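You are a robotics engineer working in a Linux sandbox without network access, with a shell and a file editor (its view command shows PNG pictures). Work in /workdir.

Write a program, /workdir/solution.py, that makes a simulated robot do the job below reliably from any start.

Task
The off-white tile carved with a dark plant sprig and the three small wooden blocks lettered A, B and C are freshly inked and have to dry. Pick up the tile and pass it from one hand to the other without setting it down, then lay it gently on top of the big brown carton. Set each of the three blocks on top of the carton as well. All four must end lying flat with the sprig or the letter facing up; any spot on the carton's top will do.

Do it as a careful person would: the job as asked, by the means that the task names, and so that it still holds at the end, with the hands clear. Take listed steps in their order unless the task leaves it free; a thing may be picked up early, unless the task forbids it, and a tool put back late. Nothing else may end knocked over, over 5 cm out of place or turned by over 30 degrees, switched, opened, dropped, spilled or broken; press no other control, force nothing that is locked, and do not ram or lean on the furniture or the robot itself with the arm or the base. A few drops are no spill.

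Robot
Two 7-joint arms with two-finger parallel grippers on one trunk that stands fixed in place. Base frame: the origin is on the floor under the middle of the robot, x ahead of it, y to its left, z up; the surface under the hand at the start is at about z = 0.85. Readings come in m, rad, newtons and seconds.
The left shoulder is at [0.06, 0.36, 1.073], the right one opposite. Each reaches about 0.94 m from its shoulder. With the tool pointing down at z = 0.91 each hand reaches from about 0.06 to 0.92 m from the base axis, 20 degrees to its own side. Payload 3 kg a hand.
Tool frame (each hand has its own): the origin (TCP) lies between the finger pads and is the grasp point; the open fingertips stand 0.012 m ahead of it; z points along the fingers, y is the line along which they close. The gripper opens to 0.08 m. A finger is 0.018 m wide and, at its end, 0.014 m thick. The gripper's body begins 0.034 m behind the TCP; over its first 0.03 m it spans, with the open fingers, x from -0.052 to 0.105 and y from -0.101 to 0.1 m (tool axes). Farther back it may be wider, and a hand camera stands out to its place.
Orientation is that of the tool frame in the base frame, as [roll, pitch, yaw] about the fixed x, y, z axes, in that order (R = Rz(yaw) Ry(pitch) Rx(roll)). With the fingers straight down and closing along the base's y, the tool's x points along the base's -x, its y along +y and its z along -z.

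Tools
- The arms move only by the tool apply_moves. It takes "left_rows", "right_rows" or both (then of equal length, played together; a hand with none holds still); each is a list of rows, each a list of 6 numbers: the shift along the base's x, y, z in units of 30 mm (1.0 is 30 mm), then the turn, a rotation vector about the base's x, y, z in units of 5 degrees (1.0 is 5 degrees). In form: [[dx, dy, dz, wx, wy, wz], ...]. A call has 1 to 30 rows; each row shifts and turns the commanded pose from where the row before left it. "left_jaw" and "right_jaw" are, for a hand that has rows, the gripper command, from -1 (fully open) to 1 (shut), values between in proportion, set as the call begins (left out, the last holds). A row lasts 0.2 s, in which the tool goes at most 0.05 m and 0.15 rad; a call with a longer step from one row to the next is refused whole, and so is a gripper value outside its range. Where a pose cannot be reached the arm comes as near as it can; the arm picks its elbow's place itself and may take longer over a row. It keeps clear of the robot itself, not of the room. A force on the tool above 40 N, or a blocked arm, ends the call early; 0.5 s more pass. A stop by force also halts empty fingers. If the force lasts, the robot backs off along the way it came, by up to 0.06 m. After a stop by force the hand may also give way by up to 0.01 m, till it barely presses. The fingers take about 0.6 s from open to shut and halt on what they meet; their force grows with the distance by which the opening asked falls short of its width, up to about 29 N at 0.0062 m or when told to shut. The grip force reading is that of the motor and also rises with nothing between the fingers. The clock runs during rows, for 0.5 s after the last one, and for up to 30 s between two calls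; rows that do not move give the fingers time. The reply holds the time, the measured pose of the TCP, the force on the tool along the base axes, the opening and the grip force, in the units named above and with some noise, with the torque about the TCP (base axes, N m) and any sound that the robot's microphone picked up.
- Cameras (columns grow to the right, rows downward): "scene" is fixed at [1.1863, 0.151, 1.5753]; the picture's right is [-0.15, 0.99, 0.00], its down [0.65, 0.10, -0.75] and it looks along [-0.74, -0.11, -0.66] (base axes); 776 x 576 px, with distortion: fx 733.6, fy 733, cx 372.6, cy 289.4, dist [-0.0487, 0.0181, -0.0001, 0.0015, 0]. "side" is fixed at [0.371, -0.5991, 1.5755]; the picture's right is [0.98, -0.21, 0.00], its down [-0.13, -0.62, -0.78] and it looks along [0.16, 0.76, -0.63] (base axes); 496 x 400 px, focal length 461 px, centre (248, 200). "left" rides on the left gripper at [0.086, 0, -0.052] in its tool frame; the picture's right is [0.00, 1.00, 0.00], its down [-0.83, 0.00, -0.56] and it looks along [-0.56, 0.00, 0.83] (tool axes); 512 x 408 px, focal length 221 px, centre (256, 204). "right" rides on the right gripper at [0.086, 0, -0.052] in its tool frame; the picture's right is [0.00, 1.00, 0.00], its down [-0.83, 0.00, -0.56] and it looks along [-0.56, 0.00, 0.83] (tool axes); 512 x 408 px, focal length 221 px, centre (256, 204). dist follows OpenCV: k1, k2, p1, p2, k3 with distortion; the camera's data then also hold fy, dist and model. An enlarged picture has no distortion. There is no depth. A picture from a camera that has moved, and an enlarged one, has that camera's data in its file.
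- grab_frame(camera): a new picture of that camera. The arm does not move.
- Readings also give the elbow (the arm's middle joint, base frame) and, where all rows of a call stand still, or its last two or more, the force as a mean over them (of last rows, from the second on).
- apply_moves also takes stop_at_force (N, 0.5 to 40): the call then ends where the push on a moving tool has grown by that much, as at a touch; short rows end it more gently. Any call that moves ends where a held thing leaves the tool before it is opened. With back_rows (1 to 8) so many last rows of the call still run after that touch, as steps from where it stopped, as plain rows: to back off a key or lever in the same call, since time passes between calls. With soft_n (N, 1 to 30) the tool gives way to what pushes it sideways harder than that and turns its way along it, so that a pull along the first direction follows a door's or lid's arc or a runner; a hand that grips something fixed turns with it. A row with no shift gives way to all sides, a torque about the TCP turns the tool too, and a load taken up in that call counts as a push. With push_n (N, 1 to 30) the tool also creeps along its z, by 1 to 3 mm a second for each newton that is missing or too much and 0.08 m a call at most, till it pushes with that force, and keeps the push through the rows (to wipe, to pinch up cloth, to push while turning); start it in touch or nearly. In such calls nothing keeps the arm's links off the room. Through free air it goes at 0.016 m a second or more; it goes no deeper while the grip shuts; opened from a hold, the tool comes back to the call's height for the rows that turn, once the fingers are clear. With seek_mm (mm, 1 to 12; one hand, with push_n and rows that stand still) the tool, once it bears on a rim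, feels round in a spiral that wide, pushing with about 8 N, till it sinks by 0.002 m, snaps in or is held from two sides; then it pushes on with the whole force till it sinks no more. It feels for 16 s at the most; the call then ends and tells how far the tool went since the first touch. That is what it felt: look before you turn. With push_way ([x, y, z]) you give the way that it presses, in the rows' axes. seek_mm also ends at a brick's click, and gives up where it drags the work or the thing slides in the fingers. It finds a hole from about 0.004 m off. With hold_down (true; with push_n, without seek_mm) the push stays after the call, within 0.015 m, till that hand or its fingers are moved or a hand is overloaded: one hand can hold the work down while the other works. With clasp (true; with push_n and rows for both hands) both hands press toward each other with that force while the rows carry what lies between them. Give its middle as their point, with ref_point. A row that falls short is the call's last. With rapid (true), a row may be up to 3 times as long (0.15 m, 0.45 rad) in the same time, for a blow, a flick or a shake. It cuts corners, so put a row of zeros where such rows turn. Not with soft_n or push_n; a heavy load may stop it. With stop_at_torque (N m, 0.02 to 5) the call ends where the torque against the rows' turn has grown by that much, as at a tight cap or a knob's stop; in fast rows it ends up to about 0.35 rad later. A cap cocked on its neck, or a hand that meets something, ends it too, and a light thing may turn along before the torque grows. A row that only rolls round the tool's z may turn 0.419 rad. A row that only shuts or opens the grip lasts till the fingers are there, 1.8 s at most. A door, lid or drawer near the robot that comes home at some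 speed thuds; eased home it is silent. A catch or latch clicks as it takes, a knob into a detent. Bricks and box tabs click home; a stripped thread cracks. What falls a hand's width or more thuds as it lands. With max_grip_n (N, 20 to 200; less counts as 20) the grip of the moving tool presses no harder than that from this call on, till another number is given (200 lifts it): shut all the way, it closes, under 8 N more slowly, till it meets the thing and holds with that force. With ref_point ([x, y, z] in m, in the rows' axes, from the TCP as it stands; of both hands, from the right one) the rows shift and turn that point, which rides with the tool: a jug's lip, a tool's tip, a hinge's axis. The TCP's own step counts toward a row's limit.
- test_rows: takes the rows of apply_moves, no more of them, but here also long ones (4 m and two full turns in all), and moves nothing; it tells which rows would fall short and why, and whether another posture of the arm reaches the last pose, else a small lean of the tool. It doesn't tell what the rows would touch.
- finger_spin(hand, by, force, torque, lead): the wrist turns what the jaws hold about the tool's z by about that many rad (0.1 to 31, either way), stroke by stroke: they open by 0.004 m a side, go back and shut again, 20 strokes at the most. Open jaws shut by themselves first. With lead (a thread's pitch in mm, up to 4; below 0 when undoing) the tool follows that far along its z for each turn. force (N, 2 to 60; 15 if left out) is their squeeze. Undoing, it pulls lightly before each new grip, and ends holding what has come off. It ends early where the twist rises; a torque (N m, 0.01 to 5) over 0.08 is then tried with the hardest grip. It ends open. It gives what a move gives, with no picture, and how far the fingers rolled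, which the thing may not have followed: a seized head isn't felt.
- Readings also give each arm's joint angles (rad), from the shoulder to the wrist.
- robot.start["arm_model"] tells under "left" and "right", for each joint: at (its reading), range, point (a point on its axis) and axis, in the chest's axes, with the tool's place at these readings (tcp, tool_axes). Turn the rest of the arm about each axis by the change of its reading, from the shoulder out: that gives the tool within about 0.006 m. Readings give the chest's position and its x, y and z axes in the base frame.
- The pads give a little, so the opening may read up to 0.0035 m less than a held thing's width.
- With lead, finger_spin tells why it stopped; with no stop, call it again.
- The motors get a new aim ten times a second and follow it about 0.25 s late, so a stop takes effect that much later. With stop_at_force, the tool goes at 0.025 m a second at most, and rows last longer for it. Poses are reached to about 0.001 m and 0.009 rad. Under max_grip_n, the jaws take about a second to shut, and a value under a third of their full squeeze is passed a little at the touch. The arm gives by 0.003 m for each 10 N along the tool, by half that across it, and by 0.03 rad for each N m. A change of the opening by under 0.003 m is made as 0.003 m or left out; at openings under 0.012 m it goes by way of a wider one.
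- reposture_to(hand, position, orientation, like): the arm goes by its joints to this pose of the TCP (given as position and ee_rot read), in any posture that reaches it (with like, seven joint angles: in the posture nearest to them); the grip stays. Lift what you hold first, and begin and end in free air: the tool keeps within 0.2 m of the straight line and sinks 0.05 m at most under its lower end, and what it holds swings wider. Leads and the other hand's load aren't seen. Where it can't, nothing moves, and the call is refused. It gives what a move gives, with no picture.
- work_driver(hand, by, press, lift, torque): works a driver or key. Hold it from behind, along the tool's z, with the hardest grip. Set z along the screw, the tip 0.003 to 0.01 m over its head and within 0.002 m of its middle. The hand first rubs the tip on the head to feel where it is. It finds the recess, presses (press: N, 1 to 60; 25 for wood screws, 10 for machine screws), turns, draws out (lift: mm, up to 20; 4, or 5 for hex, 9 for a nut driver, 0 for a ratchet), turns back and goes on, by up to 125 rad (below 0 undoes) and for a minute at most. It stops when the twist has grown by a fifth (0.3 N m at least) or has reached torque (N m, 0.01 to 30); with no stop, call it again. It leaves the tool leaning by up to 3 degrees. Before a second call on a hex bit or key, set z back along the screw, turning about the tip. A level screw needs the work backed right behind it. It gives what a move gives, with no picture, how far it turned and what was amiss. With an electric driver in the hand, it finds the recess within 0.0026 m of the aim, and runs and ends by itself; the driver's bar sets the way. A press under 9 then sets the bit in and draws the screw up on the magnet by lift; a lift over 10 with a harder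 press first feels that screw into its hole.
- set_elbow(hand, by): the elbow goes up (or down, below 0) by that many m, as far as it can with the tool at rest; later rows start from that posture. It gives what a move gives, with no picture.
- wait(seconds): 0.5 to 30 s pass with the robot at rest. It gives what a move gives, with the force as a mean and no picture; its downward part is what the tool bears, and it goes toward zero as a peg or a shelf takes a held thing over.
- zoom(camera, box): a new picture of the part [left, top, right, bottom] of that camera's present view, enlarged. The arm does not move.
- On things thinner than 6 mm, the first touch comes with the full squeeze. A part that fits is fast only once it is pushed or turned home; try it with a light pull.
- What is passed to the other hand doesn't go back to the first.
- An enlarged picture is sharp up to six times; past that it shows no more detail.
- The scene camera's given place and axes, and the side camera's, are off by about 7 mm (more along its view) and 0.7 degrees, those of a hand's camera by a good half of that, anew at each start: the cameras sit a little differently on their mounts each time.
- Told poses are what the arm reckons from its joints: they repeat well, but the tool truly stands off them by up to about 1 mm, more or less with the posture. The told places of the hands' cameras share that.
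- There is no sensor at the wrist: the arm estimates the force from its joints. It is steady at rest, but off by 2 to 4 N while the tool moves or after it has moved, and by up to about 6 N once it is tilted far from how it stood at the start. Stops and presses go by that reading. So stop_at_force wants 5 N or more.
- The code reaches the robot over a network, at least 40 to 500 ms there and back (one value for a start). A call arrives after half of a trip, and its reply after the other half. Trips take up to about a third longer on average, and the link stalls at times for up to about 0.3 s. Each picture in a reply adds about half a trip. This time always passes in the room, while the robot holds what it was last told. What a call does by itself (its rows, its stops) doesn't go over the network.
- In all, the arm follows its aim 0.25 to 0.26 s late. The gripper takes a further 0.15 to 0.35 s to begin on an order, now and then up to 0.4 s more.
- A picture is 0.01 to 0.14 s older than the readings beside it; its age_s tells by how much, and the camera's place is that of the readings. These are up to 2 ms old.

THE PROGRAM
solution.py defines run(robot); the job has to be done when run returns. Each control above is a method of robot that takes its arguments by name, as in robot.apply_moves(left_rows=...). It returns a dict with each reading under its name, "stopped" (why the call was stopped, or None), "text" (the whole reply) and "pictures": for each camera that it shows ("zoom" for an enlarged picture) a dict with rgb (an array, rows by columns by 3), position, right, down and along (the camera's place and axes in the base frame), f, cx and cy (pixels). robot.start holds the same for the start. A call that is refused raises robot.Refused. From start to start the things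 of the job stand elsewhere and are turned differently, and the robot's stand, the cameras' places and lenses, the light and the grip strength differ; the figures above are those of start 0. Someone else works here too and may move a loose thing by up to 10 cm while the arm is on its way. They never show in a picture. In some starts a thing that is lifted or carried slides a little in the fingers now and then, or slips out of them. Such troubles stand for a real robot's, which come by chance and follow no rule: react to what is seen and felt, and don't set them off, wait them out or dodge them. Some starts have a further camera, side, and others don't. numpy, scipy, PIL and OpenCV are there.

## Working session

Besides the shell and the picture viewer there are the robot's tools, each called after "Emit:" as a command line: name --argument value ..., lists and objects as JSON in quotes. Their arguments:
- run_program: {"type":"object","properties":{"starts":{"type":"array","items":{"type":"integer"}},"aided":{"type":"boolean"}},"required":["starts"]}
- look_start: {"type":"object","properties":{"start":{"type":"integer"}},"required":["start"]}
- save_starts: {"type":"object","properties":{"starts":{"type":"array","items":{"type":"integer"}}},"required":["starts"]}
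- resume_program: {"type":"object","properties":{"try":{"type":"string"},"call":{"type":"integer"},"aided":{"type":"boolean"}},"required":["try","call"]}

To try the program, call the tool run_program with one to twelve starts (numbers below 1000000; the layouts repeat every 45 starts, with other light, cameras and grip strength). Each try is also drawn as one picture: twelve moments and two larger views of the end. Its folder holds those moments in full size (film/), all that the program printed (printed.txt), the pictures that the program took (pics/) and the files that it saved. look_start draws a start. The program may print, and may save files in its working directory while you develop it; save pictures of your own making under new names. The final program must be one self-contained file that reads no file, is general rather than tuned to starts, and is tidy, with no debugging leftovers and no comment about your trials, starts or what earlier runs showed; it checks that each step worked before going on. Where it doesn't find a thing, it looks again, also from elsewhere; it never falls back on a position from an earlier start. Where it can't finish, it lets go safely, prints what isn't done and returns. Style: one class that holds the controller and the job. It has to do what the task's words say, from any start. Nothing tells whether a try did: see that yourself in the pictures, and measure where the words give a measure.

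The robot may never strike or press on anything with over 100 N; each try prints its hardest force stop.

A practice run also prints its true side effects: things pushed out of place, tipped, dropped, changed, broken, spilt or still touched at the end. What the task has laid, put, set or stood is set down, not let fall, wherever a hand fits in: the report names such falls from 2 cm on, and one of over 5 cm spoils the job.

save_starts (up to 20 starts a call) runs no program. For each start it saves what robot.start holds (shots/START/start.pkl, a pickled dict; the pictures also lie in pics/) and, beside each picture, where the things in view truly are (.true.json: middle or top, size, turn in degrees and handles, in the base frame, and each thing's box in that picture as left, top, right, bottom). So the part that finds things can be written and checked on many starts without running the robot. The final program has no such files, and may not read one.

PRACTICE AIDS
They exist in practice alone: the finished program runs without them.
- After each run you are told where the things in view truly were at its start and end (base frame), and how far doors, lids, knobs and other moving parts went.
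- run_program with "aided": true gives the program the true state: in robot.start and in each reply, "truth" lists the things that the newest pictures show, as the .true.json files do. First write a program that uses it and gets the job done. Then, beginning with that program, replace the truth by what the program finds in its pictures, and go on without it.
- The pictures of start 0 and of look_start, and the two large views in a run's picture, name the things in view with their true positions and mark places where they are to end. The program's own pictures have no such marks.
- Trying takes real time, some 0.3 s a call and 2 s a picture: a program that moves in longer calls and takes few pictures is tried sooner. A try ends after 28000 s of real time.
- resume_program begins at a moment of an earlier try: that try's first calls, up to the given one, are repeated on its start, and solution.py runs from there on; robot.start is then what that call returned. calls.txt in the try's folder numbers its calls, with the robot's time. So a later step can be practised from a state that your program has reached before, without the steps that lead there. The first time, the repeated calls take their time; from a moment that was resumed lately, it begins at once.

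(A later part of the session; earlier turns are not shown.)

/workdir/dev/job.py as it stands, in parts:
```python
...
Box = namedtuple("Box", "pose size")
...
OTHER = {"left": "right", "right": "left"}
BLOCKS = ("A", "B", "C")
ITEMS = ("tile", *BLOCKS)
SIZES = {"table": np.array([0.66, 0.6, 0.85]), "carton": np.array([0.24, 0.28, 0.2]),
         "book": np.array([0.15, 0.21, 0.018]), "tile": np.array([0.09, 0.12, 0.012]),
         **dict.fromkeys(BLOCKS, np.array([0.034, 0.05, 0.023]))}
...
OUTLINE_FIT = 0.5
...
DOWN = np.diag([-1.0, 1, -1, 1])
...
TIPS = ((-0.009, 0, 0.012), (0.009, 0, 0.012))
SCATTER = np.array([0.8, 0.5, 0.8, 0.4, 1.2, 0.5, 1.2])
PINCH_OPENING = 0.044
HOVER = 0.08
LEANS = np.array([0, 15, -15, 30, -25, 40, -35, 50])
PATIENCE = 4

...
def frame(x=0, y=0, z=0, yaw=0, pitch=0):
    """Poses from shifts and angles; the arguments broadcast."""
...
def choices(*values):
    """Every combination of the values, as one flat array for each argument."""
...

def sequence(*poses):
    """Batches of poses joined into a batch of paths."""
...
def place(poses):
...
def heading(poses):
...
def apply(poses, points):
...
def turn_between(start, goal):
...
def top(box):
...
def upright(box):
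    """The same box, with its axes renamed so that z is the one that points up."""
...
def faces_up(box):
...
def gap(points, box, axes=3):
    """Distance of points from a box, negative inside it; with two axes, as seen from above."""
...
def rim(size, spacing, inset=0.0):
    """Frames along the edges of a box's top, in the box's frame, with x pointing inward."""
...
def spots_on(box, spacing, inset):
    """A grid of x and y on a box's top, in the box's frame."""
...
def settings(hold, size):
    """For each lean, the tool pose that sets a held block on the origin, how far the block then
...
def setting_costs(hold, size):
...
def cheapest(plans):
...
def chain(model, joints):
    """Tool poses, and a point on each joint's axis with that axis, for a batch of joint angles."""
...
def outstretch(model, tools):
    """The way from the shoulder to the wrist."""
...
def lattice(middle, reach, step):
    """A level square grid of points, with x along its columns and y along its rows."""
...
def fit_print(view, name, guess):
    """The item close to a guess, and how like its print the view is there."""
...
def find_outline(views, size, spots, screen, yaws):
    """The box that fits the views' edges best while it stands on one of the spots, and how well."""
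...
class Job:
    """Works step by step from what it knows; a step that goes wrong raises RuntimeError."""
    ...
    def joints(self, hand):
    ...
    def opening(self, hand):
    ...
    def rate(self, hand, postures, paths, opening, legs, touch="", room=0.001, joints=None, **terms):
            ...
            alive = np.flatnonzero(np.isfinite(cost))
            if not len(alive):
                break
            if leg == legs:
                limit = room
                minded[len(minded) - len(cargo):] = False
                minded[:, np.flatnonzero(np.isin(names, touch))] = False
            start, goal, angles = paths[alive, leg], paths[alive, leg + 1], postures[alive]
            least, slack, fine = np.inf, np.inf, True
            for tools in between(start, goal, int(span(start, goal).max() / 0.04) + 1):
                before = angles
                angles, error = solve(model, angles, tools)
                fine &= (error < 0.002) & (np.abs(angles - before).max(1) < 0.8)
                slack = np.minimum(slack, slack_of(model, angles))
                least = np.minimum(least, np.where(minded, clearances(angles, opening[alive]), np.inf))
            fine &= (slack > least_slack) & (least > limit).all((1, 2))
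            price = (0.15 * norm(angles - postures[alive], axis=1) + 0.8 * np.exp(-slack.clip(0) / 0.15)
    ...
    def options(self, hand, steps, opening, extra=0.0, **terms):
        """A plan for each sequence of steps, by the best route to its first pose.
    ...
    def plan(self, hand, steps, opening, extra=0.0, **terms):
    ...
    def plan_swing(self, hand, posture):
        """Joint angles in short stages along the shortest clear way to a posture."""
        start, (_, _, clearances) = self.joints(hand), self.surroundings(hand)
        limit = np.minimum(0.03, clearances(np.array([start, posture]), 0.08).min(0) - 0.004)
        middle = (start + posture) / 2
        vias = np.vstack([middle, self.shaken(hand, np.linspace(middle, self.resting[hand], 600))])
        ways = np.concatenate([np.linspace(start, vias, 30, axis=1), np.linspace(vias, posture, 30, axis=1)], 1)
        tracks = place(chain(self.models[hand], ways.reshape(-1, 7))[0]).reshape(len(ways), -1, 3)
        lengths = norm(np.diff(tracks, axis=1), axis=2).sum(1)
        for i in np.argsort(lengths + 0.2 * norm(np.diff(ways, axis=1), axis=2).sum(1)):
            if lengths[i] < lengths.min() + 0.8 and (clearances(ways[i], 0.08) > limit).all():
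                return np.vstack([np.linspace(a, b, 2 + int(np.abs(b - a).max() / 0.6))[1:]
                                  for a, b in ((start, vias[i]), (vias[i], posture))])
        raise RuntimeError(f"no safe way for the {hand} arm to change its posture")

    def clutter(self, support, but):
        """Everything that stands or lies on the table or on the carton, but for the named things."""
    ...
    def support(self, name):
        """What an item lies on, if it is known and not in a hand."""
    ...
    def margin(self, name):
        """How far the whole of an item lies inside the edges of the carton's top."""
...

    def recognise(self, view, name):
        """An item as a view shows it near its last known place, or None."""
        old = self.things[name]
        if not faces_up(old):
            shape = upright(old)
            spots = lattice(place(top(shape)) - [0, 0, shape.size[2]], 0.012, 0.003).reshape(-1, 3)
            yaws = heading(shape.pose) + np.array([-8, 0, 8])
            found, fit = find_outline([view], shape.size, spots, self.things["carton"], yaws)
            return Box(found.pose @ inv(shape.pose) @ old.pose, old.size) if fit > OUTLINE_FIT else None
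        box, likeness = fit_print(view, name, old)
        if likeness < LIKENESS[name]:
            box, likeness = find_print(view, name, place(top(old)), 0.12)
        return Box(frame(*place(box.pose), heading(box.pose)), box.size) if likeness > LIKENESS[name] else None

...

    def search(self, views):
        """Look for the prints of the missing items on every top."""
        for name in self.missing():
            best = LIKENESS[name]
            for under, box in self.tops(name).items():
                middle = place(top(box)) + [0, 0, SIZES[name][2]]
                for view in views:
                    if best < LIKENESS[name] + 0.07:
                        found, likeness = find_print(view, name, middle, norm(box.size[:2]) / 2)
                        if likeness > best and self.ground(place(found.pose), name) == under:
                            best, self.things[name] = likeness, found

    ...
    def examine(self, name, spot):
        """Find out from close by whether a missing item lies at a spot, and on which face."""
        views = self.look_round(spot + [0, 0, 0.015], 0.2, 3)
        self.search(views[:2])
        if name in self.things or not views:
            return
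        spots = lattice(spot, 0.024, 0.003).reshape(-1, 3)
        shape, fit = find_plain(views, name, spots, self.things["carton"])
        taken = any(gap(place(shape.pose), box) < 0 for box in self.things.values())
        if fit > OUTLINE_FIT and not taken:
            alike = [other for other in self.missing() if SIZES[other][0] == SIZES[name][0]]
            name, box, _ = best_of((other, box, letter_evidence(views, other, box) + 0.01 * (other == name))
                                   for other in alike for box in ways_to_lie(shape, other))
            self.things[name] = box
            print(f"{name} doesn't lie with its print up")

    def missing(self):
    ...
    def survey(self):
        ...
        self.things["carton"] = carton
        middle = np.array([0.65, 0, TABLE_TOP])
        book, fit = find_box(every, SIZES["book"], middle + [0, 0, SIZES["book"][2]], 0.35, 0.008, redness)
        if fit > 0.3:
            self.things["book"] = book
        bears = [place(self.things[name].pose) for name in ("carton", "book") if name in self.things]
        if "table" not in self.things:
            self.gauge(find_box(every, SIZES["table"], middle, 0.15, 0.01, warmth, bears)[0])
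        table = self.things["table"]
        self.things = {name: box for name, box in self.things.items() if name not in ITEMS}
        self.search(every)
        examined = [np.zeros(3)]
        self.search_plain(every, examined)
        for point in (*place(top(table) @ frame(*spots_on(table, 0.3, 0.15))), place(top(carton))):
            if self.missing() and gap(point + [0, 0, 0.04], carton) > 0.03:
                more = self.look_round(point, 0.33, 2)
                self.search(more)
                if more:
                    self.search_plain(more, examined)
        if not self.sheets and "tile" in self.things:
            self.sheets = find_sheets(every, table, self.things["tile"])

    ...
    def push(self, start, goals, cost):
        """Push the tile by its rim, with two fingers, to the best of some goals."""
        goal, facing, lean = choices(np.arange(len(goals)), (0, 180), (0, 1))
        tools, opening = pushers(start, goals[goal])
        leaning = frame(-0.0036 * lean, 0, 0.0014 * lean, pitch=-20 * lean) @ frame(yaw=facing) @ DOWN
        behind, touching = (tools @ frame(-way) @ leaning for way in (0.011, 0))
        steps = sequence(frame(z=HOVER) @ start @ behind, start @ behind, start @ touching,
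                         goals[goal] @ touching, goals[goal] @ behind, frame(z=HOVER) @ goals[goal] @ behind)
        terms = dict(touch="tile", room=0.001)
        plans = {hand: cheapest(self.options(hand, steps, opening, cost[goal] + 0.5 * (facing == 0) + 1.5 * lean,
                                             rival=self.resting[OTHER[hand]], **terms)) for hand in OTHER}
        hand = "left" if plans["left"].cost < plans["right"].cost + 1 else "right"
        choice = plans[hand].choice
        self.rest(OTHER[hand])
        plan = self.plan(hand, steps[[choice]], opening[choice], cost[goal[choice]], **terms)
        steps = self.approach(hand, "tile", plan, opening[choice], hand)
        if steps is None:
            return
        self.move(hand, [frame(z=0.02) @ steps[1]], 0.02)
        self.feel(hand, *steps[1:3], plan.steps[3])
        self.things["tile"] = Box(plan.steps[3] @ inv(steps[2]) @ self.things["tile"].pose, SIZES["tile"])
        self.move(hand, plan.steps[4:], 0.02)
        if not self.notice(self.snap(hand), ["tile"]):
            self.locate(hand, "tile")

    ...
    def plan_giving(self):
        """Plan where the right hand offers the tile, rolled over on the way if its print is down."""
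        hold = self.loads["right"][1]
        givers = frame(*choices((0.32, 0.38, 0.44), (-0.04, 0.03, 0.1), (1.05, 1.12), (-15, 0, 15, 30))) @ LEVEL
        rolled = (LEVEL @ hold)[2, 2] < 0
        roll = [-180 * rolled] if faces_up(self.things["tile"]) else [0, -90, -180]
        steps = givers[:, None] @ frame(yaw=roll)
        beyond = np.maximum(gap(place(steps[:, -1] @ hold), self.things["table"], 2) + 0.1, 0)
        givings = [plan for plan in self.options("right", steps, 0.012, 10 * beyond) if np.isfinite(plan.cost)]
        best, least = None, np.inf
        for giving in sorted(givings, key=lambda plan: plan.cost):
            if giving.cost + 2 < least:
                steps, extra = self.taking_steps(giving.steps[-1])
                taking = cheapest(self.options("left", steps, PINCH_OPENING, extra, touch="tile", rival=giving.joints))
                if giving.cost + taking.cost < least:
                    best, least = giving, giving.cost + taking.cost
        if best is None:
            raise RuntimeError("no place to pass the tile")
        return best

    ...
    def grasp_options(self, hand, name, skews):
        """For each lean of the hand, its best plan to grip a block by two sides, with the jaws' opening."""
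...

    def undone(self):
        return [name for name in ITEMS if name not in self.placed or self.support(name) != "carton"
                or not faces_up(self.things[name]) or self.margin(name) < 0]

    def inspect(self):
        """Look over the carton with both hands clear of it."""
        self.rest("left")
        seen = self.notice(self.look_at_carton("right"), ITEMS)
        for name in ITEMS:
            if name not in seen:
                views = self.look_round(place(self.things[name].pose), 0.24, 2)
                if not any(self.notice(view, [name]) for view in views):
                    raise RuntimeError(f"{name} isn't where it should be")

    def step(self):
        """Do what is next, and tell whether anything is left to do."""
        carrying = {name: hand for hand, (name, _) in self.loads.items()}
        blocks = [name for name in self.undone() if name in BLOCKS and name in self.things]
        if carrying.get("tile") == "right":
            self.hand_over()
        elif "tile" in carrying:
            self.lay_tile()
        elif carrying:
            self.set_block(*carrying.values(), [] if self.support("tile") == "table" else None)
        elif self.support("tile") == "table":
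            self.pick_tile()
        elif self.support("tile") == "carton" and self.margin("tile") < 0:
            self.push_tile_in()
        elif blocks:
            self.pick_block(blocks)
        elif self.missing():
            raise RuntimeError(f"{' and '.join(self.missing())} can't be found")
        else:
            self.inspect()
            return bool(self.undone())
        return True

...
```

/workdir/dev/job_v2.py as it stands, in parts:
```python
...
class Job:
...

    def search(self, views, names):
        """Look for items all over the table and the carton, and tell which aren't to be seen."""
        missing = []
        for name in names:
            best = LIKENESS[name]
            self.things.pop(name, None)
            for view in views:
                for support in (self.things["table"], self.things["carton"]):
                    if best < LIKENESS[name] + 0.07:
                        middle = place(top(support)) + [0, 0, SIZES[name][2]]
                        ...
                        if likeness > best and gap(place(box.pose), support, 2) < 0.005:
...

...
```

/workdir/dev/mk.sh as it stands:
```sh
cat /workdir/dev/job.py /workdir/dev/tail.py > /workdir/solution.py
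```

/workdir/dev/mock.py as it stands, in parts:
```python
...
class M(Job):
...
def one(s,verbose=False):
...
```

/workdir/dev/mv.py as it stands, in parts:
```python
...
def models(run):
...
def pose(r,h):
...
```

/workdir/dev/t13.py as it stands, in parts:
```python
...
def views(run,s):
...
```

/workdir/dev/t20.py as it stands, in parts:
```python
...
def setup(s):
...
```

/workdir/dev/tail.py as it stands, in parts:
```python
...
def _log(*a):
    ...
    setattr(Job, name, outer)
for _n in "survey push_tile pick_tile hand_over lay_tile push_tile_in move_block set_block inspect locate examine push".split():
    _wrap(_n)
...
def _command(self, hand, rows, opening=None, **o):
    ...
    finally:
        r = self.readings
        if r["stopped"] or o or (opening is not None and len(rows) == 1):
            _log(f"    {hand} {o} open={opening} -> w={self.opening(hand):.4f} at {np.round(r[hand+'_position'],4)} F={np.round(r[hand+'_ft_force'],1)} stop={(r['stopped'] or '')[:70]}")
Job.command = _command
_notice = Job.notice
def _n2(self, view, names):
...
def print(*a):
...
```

```bash
cd /workdir/dev; python - <<'E'
s=open('job.py').read()
def rep(a,b,n=1):
    global s
    assert s.count(a)==n,(s.count(a),a)
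    s=s.replace(a,b)
def cut(a,b,new):
    global s
    i=s.index(a); j=s.index(b,i); s=s[:i]+new+s[j:]
rep("least, slack, fine = np.inf, np.inf, True","least, slack, fine = np.inf, np.inf, norm(turn_between(start, goal), axis=1) < 3")
rep("(0, 180), (0, 1))","(0, 180), (0, 20, 65))")
rep("leaning = frame(-0.0036 * lean, 0, 0.0014 * lean, pitch=-20 * lean) @ frame(yaw=facing) @ DOWN","leaning = frame(-0.003 * (lean > 0), 0, 0.0014 * (lean > 0), pitch=-lean) @ frame(yaw=facing) @ DOWN")
rep("""        terms = dict(touch="tile", room=0.001)
        plans = {hand: cheapest(self.options(hand, steps, opening, cost[goal] + 0.5 * (facing == 0) + 1.5 * lean,
                                             rival=self.resting[OTHER[hand]], **terms)) for hand in OTHER}
""","""        extra = cost[goal] + 0.5 * (facing == 0) + 1.5 * (lean > 0)
        plans = {hand: cheapest(self.options(hand, steps, opening, extra, touch="tile", rival=self.resting[other]))
                 for hand, other in OTHER.items()}
""")
rep("""        plan = self.plan(hand, steps[[choice]], opening[choice], cost[goal[choice]], **terms)
""","""        plan = self.plan(hand, steps[[choice]], opening[choice], extra[choice], touch="tile")
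""")
cut('''    def recognise(self, view, name):''','''        box, likeness = fit_print(view, name, old)''','''    def trace(self, views, old):
        """An item as its outline shows it close to its last known place, or None."""
        shape = upright(old)
        spots = lattice(place(top(shape)) - [0, 0, shape.size[2]], 0.012, 0.003).reshape(-1, 3)
        yaws = heading(shape.pose) + np.array([-8, 0, 8])
        found, fit = find_outline(views, shape.size, spots, self.things["carton"], yaws)
        return Box(found.pose @ inv(shape.pose) @ old.pose, old.size) if fit > OUTLINE_FIT else None

    def recognise(self, view, name):
        """An item as a view shows it near its last known place, or None."""
        old = self.things[name]
        if not faces_up(old):
            return self.trace([view], old)
''')
rep('''    def search(self, views):
        """Look for the prints of the missing items on every top."""
        for name in self.missing():
''','''    def search(self, views, names):
        """Look for the prints of the named items on every top."""
        for name in names:
''')
rep("self.search(views[:2])","self.search(views[:2], self.missing())")
rep("self.search(more)","self.search(more, self.missing())")
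rep('''        table = self.things["table"]
        self.things = {name: box for name, box in self.things.items() if name not in ITEMS}
        self.search(every)
''','''        table, tile = self.things["table"], self.things.get("tile")
        self.things = {name: box for name, box in self.things.items() if name not in ITEMS}
        self.search(every, ["tile"])
        if tile and "tile" not in self.things and self.trace(every, tile):
            self.things["tile"] = tile  # a fallen block may cover its print
        self.search(every, BLOCKS)
''')
rep('''        beyond = np.maximum(gap(place(steps[:, -1] @ hold), self.things["table"], 2) + 0.1, 0)
        givings = [plan for plan in self.options("right", steps, 0.012, 10 * beyond) if np.isfinite(plan.cost)]
''','''        middles = place(steps[:, -1] @ hold)
        bare = np.min([-gap(middles, self.things["table"], 2),
                       *(gap(middles, box, 2) for box in self.clutter("table", ()) if box.size[2] > 0.01)], 0)
        givings = [plan for plan in self.options("right", steps, 0.012, 10 * np.maximum(0.1 - bare, 0))
                   if np.isfinite(plan.cost)]
''')
cut('''    def undone(self):''','''    def inspect(self)''','''    def astray(self, name):
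        return self.support(name) != "carton" or self.margin(name) < 0

    def undone(self):
        return [name for name in ITEMS if name not in self.placed or self.astray(name) or not faces_up(self.things[name])]

''')
rep('''        elif self.support("tile") == "carton" and self.margin("tile") < 0:''','''        elif self.support("tile") == "carton" and self.astray("tile"):''')
rep('''            return bool(self.undone())
''','''            return any(name in BLOCKS or self.astray(name) for name in self.undone())
''')
open('job.py','w').write(s)
E
grep -B6 -A1 "examine" ../runs/019_start157/debug.txt | cut -c1-100; ls ../runs/019_start157/pics | grep png | tail -14 | tr '\n' ' '; python mock.py 19 28
```

```text
    right {'stop_at_force': 10} open=None -> w=0.0717 at [0.5512 0.2558 0.8674] F=[-0.2  1.  -0.7] s
    right {} open=0 -> w=0.0496 at [0.5512 0.2558 0.8677] F=[-0.1  1.2 -0.9] stop=
[239] set_block ['right']
    right {'stop_at_force': 6} open=None -> w=0.0496 at [ 0.8337 -0.1911  1.0671] F=[0.5 0.  1. ] st
    right {} open=0.0716 -> w=0.0717 at [ 0.8337 -0.1911  1.067 ] F=[ 0.6 -0.2  0. ] stop=
    notice C unseen
[255] examine ['C']
  (call 116)
111_right.png 123_right.png 126_right.png 138_right.png 141_right.png 143_right.png 145_right.png 149_left.png 161_left.png 165_right.png 178_right.png 180_right.png 183_right.png 185_right.png 19 cpu 16 sim 185 calls 67 slack 0.16 P P226/20 r:tile(-1) l:tile(-165) lay(-92,43) ~rR2 L in8 r:B >c r:A >c r:C >c | All four lie on the carton.
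28 cpu 36 sim 327 calls 161 slack 0.11 P P206/26 r:tile(-0) l:tile(-160) ~r4 lay(-90,40) R in17 r:B >c r:C >c ~rR4 l:A >t l:A >t l:A >t l:A >t l:A >t l:A >t l:A >t l:A >t l:A >t l:A >t l:A | Trouble: loop; Not on the carton as asked: A
```

```bash
cd /workdir/dev; python - <<'E'
import cv2,numpy as np
a=[cv2.imread(f'../runs/019_start157/pics/{n}_right.png') for n in (126,138)]
cv2.imwrite('o.png',np.hstack(a))
E
cat > t28.py <<'E'
from t20 import *
J=setup(int(sys.argv[1]))
go=Job.grasp_options; ps=Job.plan_setting
def g(s,h,n,sk):
    r=go(s,h,n,sk); print('grasp',h,n,place(s.things[n].pose),[(round(x.plan.cost,1),x.plan.posture is not None) for x in r]); return r
def p(s,h,n,hold,o,lane,**k):
    r=ps(s,h,n,hold,o,lane,**k); print('   set',h,lane is None,round(r.cost,1),r.posture is not None,place(r.steps[1])); return r
for i in range(int(sys.argv[2])):
    if i>=int(sys.argv[2])-2: Job.grasp_options=g; Job.plan_setting=p
    J.step(); print(J.log[-2:])
print(J.things['carton'].pose[:3,3],heading(J.things['carton'].pose),[place(J.things[n].pose) for n in ITEMS])
E
python t28.py 28 10
```

```text
['P', 'P206/26']
['P206/26', 'r:tile(-0)']
['r:tile(-0)', 'l:tile(-160)']
['~r4', 'lay(-90,40)']
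['R', 'in17']
['r:B', '>c']
['r:C', '>c']
['l:A', '>t']
grasp left A [0.426 0.02  0.861] [(np.float64(3.4), False), (np.float64(2.8), False), (np.float64(3.3), False), (np.float64(3.8), False)]
grasp right A [0.426 0.02  0.861] [(np.float64(3.7), False), (np.float64(3.1), False), (np.float64(3.5), False), (np.float64(3.9), False)]
   set left True inf False [ 0.965 -0.195  1.068]
   set right True inf False [ 0.965 -0.225  1.068]
   set left True inf False [ 0.968 -0.195  1.068]
   set left True inf False [ 0.962 -0.195  1.068]
   set right True inf False [ 0.968 -0.225  1.068]
   set right True inf False [ 0.962 -0.225  1.068]
   set left True inf False [ 0.971 -0.195  1.068]
   set right True inf False [ 0.971 -0.225  1.068]
   set left False 2.3 False [0.426 0.02  0.867]
   set left False 2.3 False [0.426 0.02  0.867]
['l:A', '>t']
grasp left A [0.426 0.02  0.861] [(np.float64(3.4), False), (np.float64(2.8), False), (np.float64(3.3), False), (np.float64(3.8), False)]
grasp right A [0.426 0.02  0.861] [(np.float64(3.7), False), (np.float64(3.1), False), (np.float64(3.5), False), (np.float64(3.9), False)]
   set left True inf False [ 0.965 -0.195  1.068]
   set right True inf False [ 0.965 -0.225  1.068]
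   set left True inf False [ 0.968 -0.195  1.068]
   set left True inf False [ 0.962 -0.195  1.068]
   set right True inf False [ 0.968 -0.225  1.068]
   set right True inf False [ 0.962 -0.225  1.068]
   set left True inf False [ 0.971 -0.195  1.068]
   set right True inf False [ 0.971 -0.225  1.068]
   set left False 2.3 False [0.426 0.02  0.867]
   set left False 2.3 False [0.426 0.02  0.867]
['l:A', '>t']
[ 0.87 -0.15  0.95] 89.99999999999999 [array([ 0.82 , -0.122,  1.056]), array([0.426, 0.02 , 0.861]), array([ 0.775, -0.225,  1.062]), array([ 0.87 , -0.225,  1.062])]
```

View /workdir/dev/o.png

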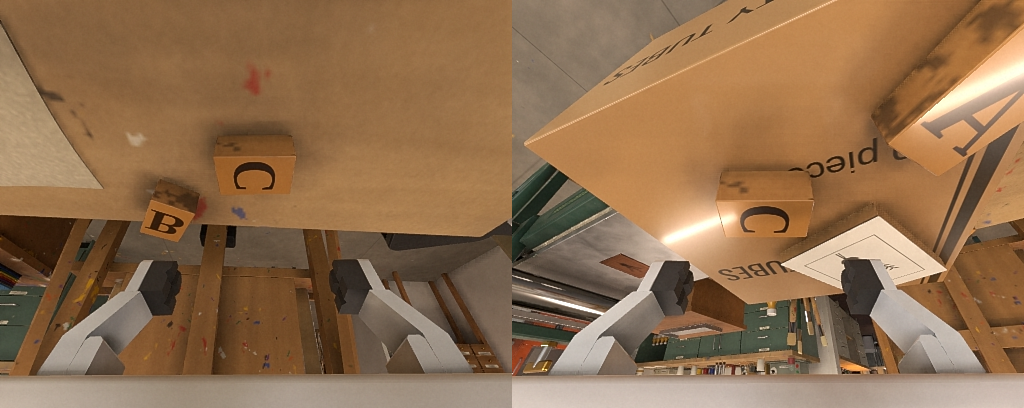

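```bash
cd /workdir/dev; cat > ed.py <<'E'
class Ed:
    def __init__(e,f='job.py'): e.f=f; e.s=open(f).read()
    def rep(e,a,b,n=1):
        assert e.s.count(a)==n,(e.s.count(a),a); e.s=e.s.replace(a,b)
    def cut(e,a,b,new):
        i=e.s.index(a); j=e.s.index(b,i); e.s=e.s[:i]+new+e.s[j:]
    def save(e): open(e.f,'w').write(e.s)
E
python - <<'E'
from ed import Ed
e=Ed()
e.rep('''def footprint_gaps(poses''','''def hull(size):
    """Points along the upper and lower edges of a box, in its frame."""
    points = place(rim(size, 0.03))
    return np.vstack([points, -points])


def footprint_gaps(poses''')
e.rep('''        cargo = np.zeros((0, 3))
        if load:
            outline = place(rim(SIZES[load], 0.05))
            cargo = apply(hold, np.vstack([outline, -outline]))
''','''        cargo = apply(hold, hull(SIZES[load])) if load else np.zeros((0, 3))
''')
e.rep('''        corners = apply(self.things[name].pose, place(rim(SIZES[name], 0.03)))
        return -gap(corners, self.things["carton"], 2).max()
''','''        return -gap(apply(self.things[name].pose, hull(SIZES[name])), self.things["carton"], 2).max()
''')
e.rep("margin = -gap(apply(goals, place(rim(tile.size, 0.03))), carton, 2).max(1)","margin = -gap(apply(goals, hull(tile.size)), carton, 2).max(1)")
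e.rep('''def aloft(model, tools):''','''def stretch(model, tools):
    """The least share of its length that the arm needs for tool poses."""
    arm = outstretch(model, tools)
    along = (arm * tools[..., :3, 2]).sum(-1)
    return np.hypot(np.sqrt((arm ** 2).sum(-1) - along ** 2) - 0.088, along) / 0.72


def aloft(model, tools):''')
e.rep("(norm(outstretch(model, steps), axis=-1).max(1) < 0.82)","(stretch(model, steps).max(1) < 1.01)")
e.cut('''        spots = place(top(box) @ frame(*spots_on(box, 0.03 if lane''','''    def grasp_options(''','''        tools, tipping, facing = settings(hold, SIZES[name])
        costs = setting_costs(hold, SIZES[name])
        if lane is None:
            costs[(tipping > 3) | (facing < 1)] = np.inf
        spots = place(top(box) @ frame(*spots_on(box, box.size[0] / 16, 0.03)))
        spot, yaw, lean = choices(np.arange(len(spots)), np.arange(0, 360, 30), np.flatnonzero(costs <= costs.min() + 1.2))
        tools = frame(*spots[spot].T, yaw) @ tools[lean]
        points = apply(tools @ hold, hull(SIZES[name]))
        free = np.min([gap(points, other, 2).min(1) for other in self.clutter(support, [name]) + (lane or [])], 0)
        margin = -gap(points, box, 2).max(1)
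        far = np.max([norm(spots - self.models[user]["point"][1], axis=1) for user in ([hand] if lane is None else OTHER)], 0)
        cost = (60 * np.maximum(0.03 - free, 0) + 30 * np.maximum(0.04 - margin, 0) + 3 * far[spot] + costs[lean]
                + 40 * np.maximum(stretch(self.models[hand], tools) - 0.96, 0))
        cost[(free < 0.008) | (margin < 0.008)] = np.inf
        best = np.argsort(cost)[np.r_[:100, 100:1000:10]]
        return cheapest(self.options(hand, sequence(frame(z=0.045) @ tools, tools)[best], opening, cost[best],
                                     touch=name, load=(name, hold), **terms))

''')
e.rep("for _ in range(60):","for _ in range(45):")
e.save()
E
python - <<'E'
from mv import *
m=models('../runs/020_start157')['right']
rng=np.random.default_rng(0); Q=rng.uniform(*m['range'].T,(200000,7))
s=stretch(m,chain(m,Q)[0]); print(s.max(), [ (a, s[Q[:,3]>a].max().round(3)) for a in (0.47,0.55,0.7,0.9,1.1)])
E
time python mock.py all > m_all.txt; cut -c1-210 m_all.txt
```

```text
1.0031188669530944 [(0.47, np.float64(1.003)), (0.55, np.float64(1.002)), (0.7, np.float64(0.996)), (0.9, np.float64(0.979)), (1.1, np.float64(0.953))]
0 cpu 20 sim 205 calls 82 slack 0.20 P P62/71 P P72/15 r:tile(11) l:tile(-105) lay(-86,40) R in18 ~rR4 l:C >c l:B >c l:A >c ~lR6 | All four lie on the carton.
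1 cpu 18 sim 176 calls 64 slack 0.45 P P223/15 r:tile(-18) l:tile(-108) lay(-94,39) R in17 r:B >c r:C >c r:A >c | All four lie on the carton.
2 cpu 21 sim 207 calls 90 slack 0.29 P P170/20 r:tile(-0) l:tile(-100) lay(-82,40) R in18 ~rR4 l:C ~l!7 >c ~lR6 r:B >c l:A >c ~lR4 | All four lie on the carton.
3 cpu 18 sim 186 calls 70 slack 0.30 P P236/26 r:tile(-10) l:tile(-170) lay(-98,40) R in17 r:C >c r:B >c r:A >c ~rR6 | All four lie on the carton.
4 cpu 26 sim 182 calls 70 slack 0.31 P P62/26 r:tile(-1) l:tile(-145) ~r4 lay(-87,30) ~rR2 L in18 r:C >c r:A >c r:B >c | All four lie on the carton.
5 cpu 26 sim 209 calls 82 slack 0.21 P P81/71 P P72/15 r:tile(11) l:tile(-105) lay(-90,40) R in18 ~rR4 l:B >c l:A >c l:C >c ~lR6 | All four lie on the carton.
6 cpu 24 sim 196 calls 85 slack 0.27 P P41/15 r:tile(5) l:tile(-103) lay(-89,39) ~rR2 L in17 l:C >c ~lR6 r:B >c l:A ~l!6 >c ~lR4 | All four lie on the carton.
7 cpu 31 sim 217 calls 90 slack 0.17 P P99/26 r:tile(1) l:tile(-177) ~r4 lay(-85,39) R in16 r:C >c r:A >c ~rR4 l:B >t r:B >c ~rR6 | All four lie on the carton.
8 cpu 23 sim 183 calls 77 slack 0.30 P P45/15 r:tile(0) l:tile(-115) ~r4 lay(-101,30) ~rR2 L in18 r:B >c r:A >c r:C ~r!7 >c | All four lie on the carton.
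9 cpu 33 sim 191 calls 82 slack 0.14 P P33/26 r:tile(7) l:tile(-145) lay(-85,30) ~rR2 L in18 r:A >c r:B >c l:C ~l!7 >c ~lR6 | All four lie on the carton.
10 cpu 27 sim 196 calls 84 slack 0.13 P P74/26 r:tile(5) l:tile(-175) lay(-71,37) R in19 r:B >c ~rR6 l:C ~l!6 >c ~lR6 r:A >c | All four lie on the carton.
11 cpu 23 sim 187 calls 79 slack 0.14 P P116/26 r:tile(4) l:tile(-150) lay(-72,30) ~rR2 L in18 l:C ~l!6 >c ~lR6 r:B >c r:A >c | All four lie on the carton.
12 cpu 19 sim 181 calls 72 slack 0.31 P P107/20 ~r4 r:tile(29) l:tile(-120) lay(-91,30) ~rR2 L in18 r:A >c r:B >c r:C >c | All four lie on the carton.
13 cpu 20 sim 179 calls 65 slack 0.33 P P196/15 r:tile(-23) l:tile(-105) lay(-111,40) R in18 l:C >c r:A >c r:B >c | All four lie on the carton.
14 cpu 22 sim 196 calls 84 slack 0.17 P P71/26 r:tile(5) l:tile(-170) lay(-75,37) R in19 r:B >c ~rR6 l:C ~l!7 >c ~lR6 r:A >c | All four lie on the carton.
15 cpu 19 sim 183 calls 71 slack 0.23 P P135/15 r:tile(0) l:tile(-103) lay(-90,39) R in17 r:A >c r:B >c r:C >c ~rR6 | All four lie on the carton.
16 cpu 19 sim 181 calls 70 slack 0.14 P P99/26 r:tile(4) l:tile(-130) ~r4 lay(-84,43) ~rR2 L in17 r:B >c r:C >c r:A >c | All four lie on the carton.
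17 cpu 24 sim 216 calls 91 slack 0.51 P P30/15 r:tile(-22) l:tile(-130) lay(-64,51) R in16 l:C >c ~lR6 ~r5 r:A >c ~rR4 l:B >t r:B >c | All four lie on the carton.
18 cpu 18 sim 178 calls 70 slack 0.15 P P37/26 r:tile(10) l:tile(-160) lay(-83,30) R in18 r:B >c r:A >c r:C >c ~rR6 | All four lie on the carton.
19 cpu 14 sim 184 calls 67 slack 0.16 P P226/20 r:tile(-1) l:tile(-165) lay(-92,43) ~rR2 L in8 r:B >c r:A >c r:C >c | All four lie on the carton.
20 cpu 15 sim 223 calls 92 slack 0.10 P P136/15 r:tile(5) l:tile(-95) lay(-80,37) R in19 ~rR4 l:A >c ~lR4 r:B >c l:C >t r:C >c ~rR6 | All four lie on the carton.
21 cpu 16 sim 195 calls 72 slack 0.28 P P128/40 P P120/15 r:tile(-39) l:tile(-105) lay(-68,32) R in17 r:B >c r:A >c l:C >c | All four lie on the carton.
22 cpu 14 sim 200 calls 77 slack 0.23 P P215/15 r:tile(-16) l:tile(-165) lay(-100,40) L in17 r:A >c l:C >c ~lR4 ~r6 r:B >c | All four lie on the carton.
23 cpu 23 sim 203 calls 93 slack 0.17 P P139/26 r:tile(1) l:tile(-175) lay(-108,30) ~rR2 L in18 l:C ~l!6 >c ~lR6 r:A >c l:B ~l!6 >c ~lR6 | All four lie on the carton.
24 cpu 20 sim 206 calls 86 slack 0.10 P P268/15 r:tile(13) l:tile(-105) ~r4 lay(-95,30) ~rR2 L in18 ~lR4 r:A >c l:C >c ~lR6 r:B >c | All four lie on the carton.
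25 cpu 19 sim 198 calls 82 slack 0.11 P P239/15 r:tile(3) l:tile(-85) ~r8 lay(-89,30) ~rR2 L in18 ~lR4 r:B >c r:C >c r:A >c ~rR2 | All four lie on the carton.
26 cpu 22 sim 190 calls 81 slack 0.35 P P177/15 r:tile(8) l:tile(-105) lay(-86,30) L in18 ~lR4 r:C >c r:B >c l:A ~l!6 >c ~lR5 | All four lie on the carton.
27 cpu 26 sim 223 calls 84 slack 0.36 P l:B >t P P200/15 r:tile(-38) l:tile(-88) lay(-61,35) R in15 r:B >c r:A >c l:C >t r:C >c | All four lie on the carton.
28 cpu 21 sim 200 calls 84 slack 0.11 P P206/26 r:tile(-0) l:tile(-160) ~r4 lay(-90,40) R in17 r:B >c r:C >c r:A ~r!9 >c ~r6 | All four lie on the carton.
29 cpu 20 sim 190 calls 72 slack 0.35 P P84/15 r:tile(-23) l:tile(-93) lay(-60,37) R in18 r:B >c l:A >c ~lR6 r:C >c | All four lie on the carton.
30 cpu 19 sim 176 calls 66 slack 0.47 P P118/15 r:tile(-19) l:tile(-113) lay(-100,39) L in16 r:B >c r:A >c r:C >c | All four lie on the carton.
31 cpu 26 sim 236 calls 98 slack 0.16 P r:A >t P P186/15 r:tile(3) l:tile(-95) lay(-102,30) ~rR2 L in18 ~lR4 r:A >c l:C >c ~lR6 r:B >c ~rR6 | All four lie on the carton.
32 cpu 25 sim 192 calls 82 slack 0.15 P P135/26 r:tile(0) l:tile(-175) lay(-87,30) R in18 ~rR4 l:A ~l!6 >c ~lR6 r:C >c r:B >c | All four lie on the carton.
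33 cpu 22 sim 180 calls 71 slack 0.10 P P53/26 r:tile(4) l:tile(175) ~r4 lay(-97,43) ~rR2 L in8 r:B >c r:A >c r:C >c | All four lie on the carton.
34 cpu 26 sim 193 calls 80 slack 0.14 P P88/20 r:tile(9) l:tile(-115) lay(-93,30) ~rR4 L in18 l:A >c ~lR4 r:C >c l:B >c ~lR5 | All four lie on the carton.
35 cpu 23 sim 189 calls 76 slack 0.15 P P46/26 r:tile(3) l:tile(-170) lay(-108,40) R in17 ~rR4 l:C >c ~lR6 r:B >c r:A >c | All four lie on the carton.
36 cpu 20 sim 190 calls 78 slack 0.30 P P213/15 r:tile(-26) l:tile(-108) lay(-85,39) R in17 r:A >c l:C ~l!6 >c ~lR6 r:B >c | All four lie on the carton.
37 cpu 30 sim 176 calls 66 slack 0.37 P P133/26 r:tile(3) l:tile(-135) lay(-86,30) L in18 l:C >c l:A >c r:B >c | All four lie on the carton.
38 cpu 24 sim 198 calls 90 slack 0.28 P P30/15 ~r4 r:tile(23) l:tile(-140) lay(-89,30) ~rR2 L in18 l:C >c ~lR6 r:A >c l:B ~l!5 >c ~lR6 | All four lie on the carton.
39 cpu 24 sim 189 calls 79 slack 0.43 P P103/26 r:tile(-9) l:tile(-150) lay(-95,30) L in18 r:A >c l:C ~l!6 >c ~lR6 r:B >c | All four lie on the carton.
40 cpu 25 sim 176 calls 65 slack 0.45 P P213/26 r:tile(-4) l:tile(-180) lay(-90,30) L in18 r:A >c r:C >c r:B >c | All four lie on the carton.
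41 cpu 26 sim 188 calls 73 slack 0.37 P P171/26 r:tile(-11) l:tile(-165) lay(-103,30) L in18 r:C >c l:A >c ~lR6 r:B >c | All four lie on the carton.
42 cpu 22 sim 199 calls 87 slack 0.14 P P92/20 r:tile(6) l:tile(-130) lay(-89,30) ~rR2 L in18 r:B >c l:C ~l!7 >c ~lR6 r:A >c ~rR6 | All four lie on the carton.
43 cpu 19 sim 183 calls 75 slack 0.16 P P178/15 r:tile(-1) l:tile(-110) ~r4 lay(-88,30) ~rR2 L in18 ~lR4 r:C >c r:B >c r:A >c | All four lie on the carton.
44 cpu 22 sim 180 calls 71 slack 0.21 P P168/26 r:tile(-1) l:tile(178) ~r4 lay(-84,39) R in16 r:C >c r:B >c r:A >c ~rR2 | All four lie on the carton.
real	8m22.889s
user	15m41.189s
sys	0m2.923s
```

```bash
cd /workdir/dev; cat > t29.py <<'E'
from t20 import *
sw=M.swing
def swing(s,h,p):
    W=s.plan_swing(h,p); P=place(chain(s.models[h],W)[0])
    print('swing',h,'load' if h in s.loads else '','rest' if p is s.resting[h] else '',s.joints(h).round(1),'->',p.round(1),'from',place(s.aims[h]).round(2),'via',P[len(P)//2-1].round(2),'to',P[-1].round(2))
    if h in s.loads: print('\n'.join('     '+w[:130] for w in list(why)[-9:]))
    sw(s,h,p)
M.swing=swing
for a in sys.argv[1:]: print(one(int(a)))
E
python t29.py 2 8 25 | cut -c1-200
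```

```text
swing right  rest [ 0.9  0.5 -0.6  1.3  0.2  1.4 -2.1] -> [ 0.2 -0.4 -0.   1.7 -0.   1.8 -0.1] from [ 0.68 -0.07  1.14] via [ 0.6  -0.22  1.27] to [ 0.44 -0.32  1.37]
swing left load  [ 0.4 -0.2 -0.2  2.6  0.1  1.3  0.2] -> [ 0.7  0.8  0.1  1.  -0.2  0.9 -2.8] from [0.37 0.29 0.95] via [0.55 0.1  1.12] to [ 0.69 -0.21  1.11]
     left 2/1 {'ok': 1}
     left 0/1 {'q7': 35, 'q4': 4}
     left 0/2 {'ok': 39}
     left 1/2 {'q7': 35, 'q4': 4}
     left 0/3 {'ok': 39}
     left 1/3 {'q7': 39}
     left 2/3 {'q7': 1, 'q4': 1}
     left 0/1 {'ok': 66}
     left 1/1 {'ok': 47, 'tile:30': 13, 'tile:26': 6}
swing left  rest [ 0.7  0.8  0.1  1.  -0.2  0.9 -2.8] -> [ 0.1 -0.6 -0.1  1.9 -0.   2.  -0. ] from [ 0.69 -0.21  1.11] via [0.64 0.15 1.29] to [0.36 0.38 1.33]
swing left  rest [ 0.3  0.8  0.4  0.9 -0.7  1.1 -2.4] -> [ 0.1 -0.6 -0.1  1.9 -0.   2.  -0. ] from [ 0.8  -0.05  1.11] via [0.65 0.21 1.29] to [0.36 0.38 1.33]
2 cpu 20 sim 206 calls 89 slack 0.29 P P170/20 r:tile(-0) l:tile(-100) lay(-82,40) R in18 ~rR4 l:C ~l!6 >c ~lR6 r:B >c l:A >c ~lR4 | All four lie on the carton.
swing right   [ 0.1 -1.3  1.3  2.7 -0.7  0.5  0.4] -> [-0.3  0.4  0.8  1.2 -0.2  1.7  0.4] from [0.27 0.03 1.12] via [0.38 0.05 1.32] to [ 0.66 -0.17  1.25]
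swing right  rest [-0.3  0.4  0.8  1.2 -0.2  1.7  0.4] -> [ 0.2 -0.4 -0.   1.7 -0.   1.8 -0.1] from [ 0.66 -0.17  1.25] via [ 0.56 -0.22  1.31] to [ 0.44 -0.32  1.37]
swing right load  [ 0.8  0.8  0.4  1.3 -0.3  1.4  0.2] -> [ 0.1  0.8  0.2  0.8 -0.2  1.3 -2.8] from [0.36 0.26 0.95] via [0.56 0.1  1.13] to [ 0.85 -0.17  1.11]
     right 0/2 {'ok': 1}
     right 1/2 {'ok': 1}
     right 2/2 {'ok': 1}
     right 3/2 {'ok': 1}
     right 0/1 {'carton:26': 23, 'q4': 16, 'tile:26': 4, 'q7': 6}
     right 0/2 {'arm:25': 49}
     right 0/3 {'arm:25': 49}
     right 0/1 {'ok': 87}
     right 1/1 {'ok': 62, 'A:28': 3, 'A:26': 15, 'A:27': 7}
8 cpu 26 sim 183 calls 77 slack 0.30 P P45/15 r:tile(0) l:tile(-115) ~r4 lay(-101,30) ~rR2 L in18 r:B >c r:A >c r:C ~r!7 >c | All four lie on the carton.
swing right   [-0.1 -1.4  1.2  2.9 -0.8  0.2  0.4] -> [-0.2  0.5  0.7  1.  -0.3  1.7  0.4] from [ 0.33 -0.04  1.12] via [ 0.32 -0.16  1.23] to [ 0.7  -0.21  1.25]
swing right  rest [-0.2  0.5  0.7  1.  -0.3  1.7  0.4] -> [ 0.1 -0.4  0.   1.7  0.   1.8 -0.2] from [ 0.7  -0.21  1.25] via [ 0.58 -0.24  1.32] to [ 0.44 -0.32  1.37]
swing left  rest [ 0.5  0.9 -0.3  0.8  1.4  1.2  1.6] -> [ 0.1 -0.6 -0.1  1.9 -0.   2.  -0. ] from [ 0.79 -0.08  1.15] via [0.64 0.16 1.31] to [0.36 0.38 1.33]
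swing right  rest [-0.2  0.5  0.5  1.  -0.2  1.7 -0.3] -> [ 0.1 -0.4  0.   1.7  0.   1.8 -0.2] from [ 0.72 -0.29  1.25] via [ 0.59 -0.28  1.33] to [ 0.44 -0.32  1.37]
25 cpu 18 sim 197 calls 81 slack 0.11 P P239/15 r:tile(3) l:tile(-85) ~r7 lay(-89,30) ~rR2 L in18 ~lR4 r:B >c r:C >c r:A >c ~rR2 | All four lie on the carton.
```

```bash
cd /workdir/dev; python - <<'E'
from ed import Ed
e=Ed()
e.rep("np.linspace(a, b, 2 + int(np.abs(b - a).max() / 0.6))[1:]","np.linspace(a, b, 2 + int(np.max(np.abs(b - a) / STAGE)))[1:]")
e.rep("PINCH_OPENING = 0.044\n","STAGE = np.array([0.6, 0.6, 0.6, 0.6, 0.9, 0.9, 2.0])\nPINCH_OPENING = 0.044\n")
e.rep("SCATTER = np","# For each joint, in radians: how widely other postures are tried, and the most it turns in one stage.\nSCATTER = np")
e.rep("PATIENCE = 4","PATIENCE = 8")
e.save()
e=Ed('tail.py')
e.rep('examine push"','examine push swing"')
e.rep('''        r = self.readings
''','''        r = self.readings
        if "approached as far" in r["text"]:
            _log("    SHORT", hand, r["text"].split("approached as far")[1][:110].replace("\\n", " "))
''')
e.save()
E
sh mk.sh; cat > rep.sh <<'E'
for d in /workdir/runs/$1_start*; do echo "== $(basename $d)"; grep "SHORT\|SLIP\|!!\|examine\|locate \['right\|TRUE" $d/debug.txt | grep -v "All four" | cut -c1-${2:-150} | uniq | head -${3:-14}; done
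E
```

```text
(no output)
```

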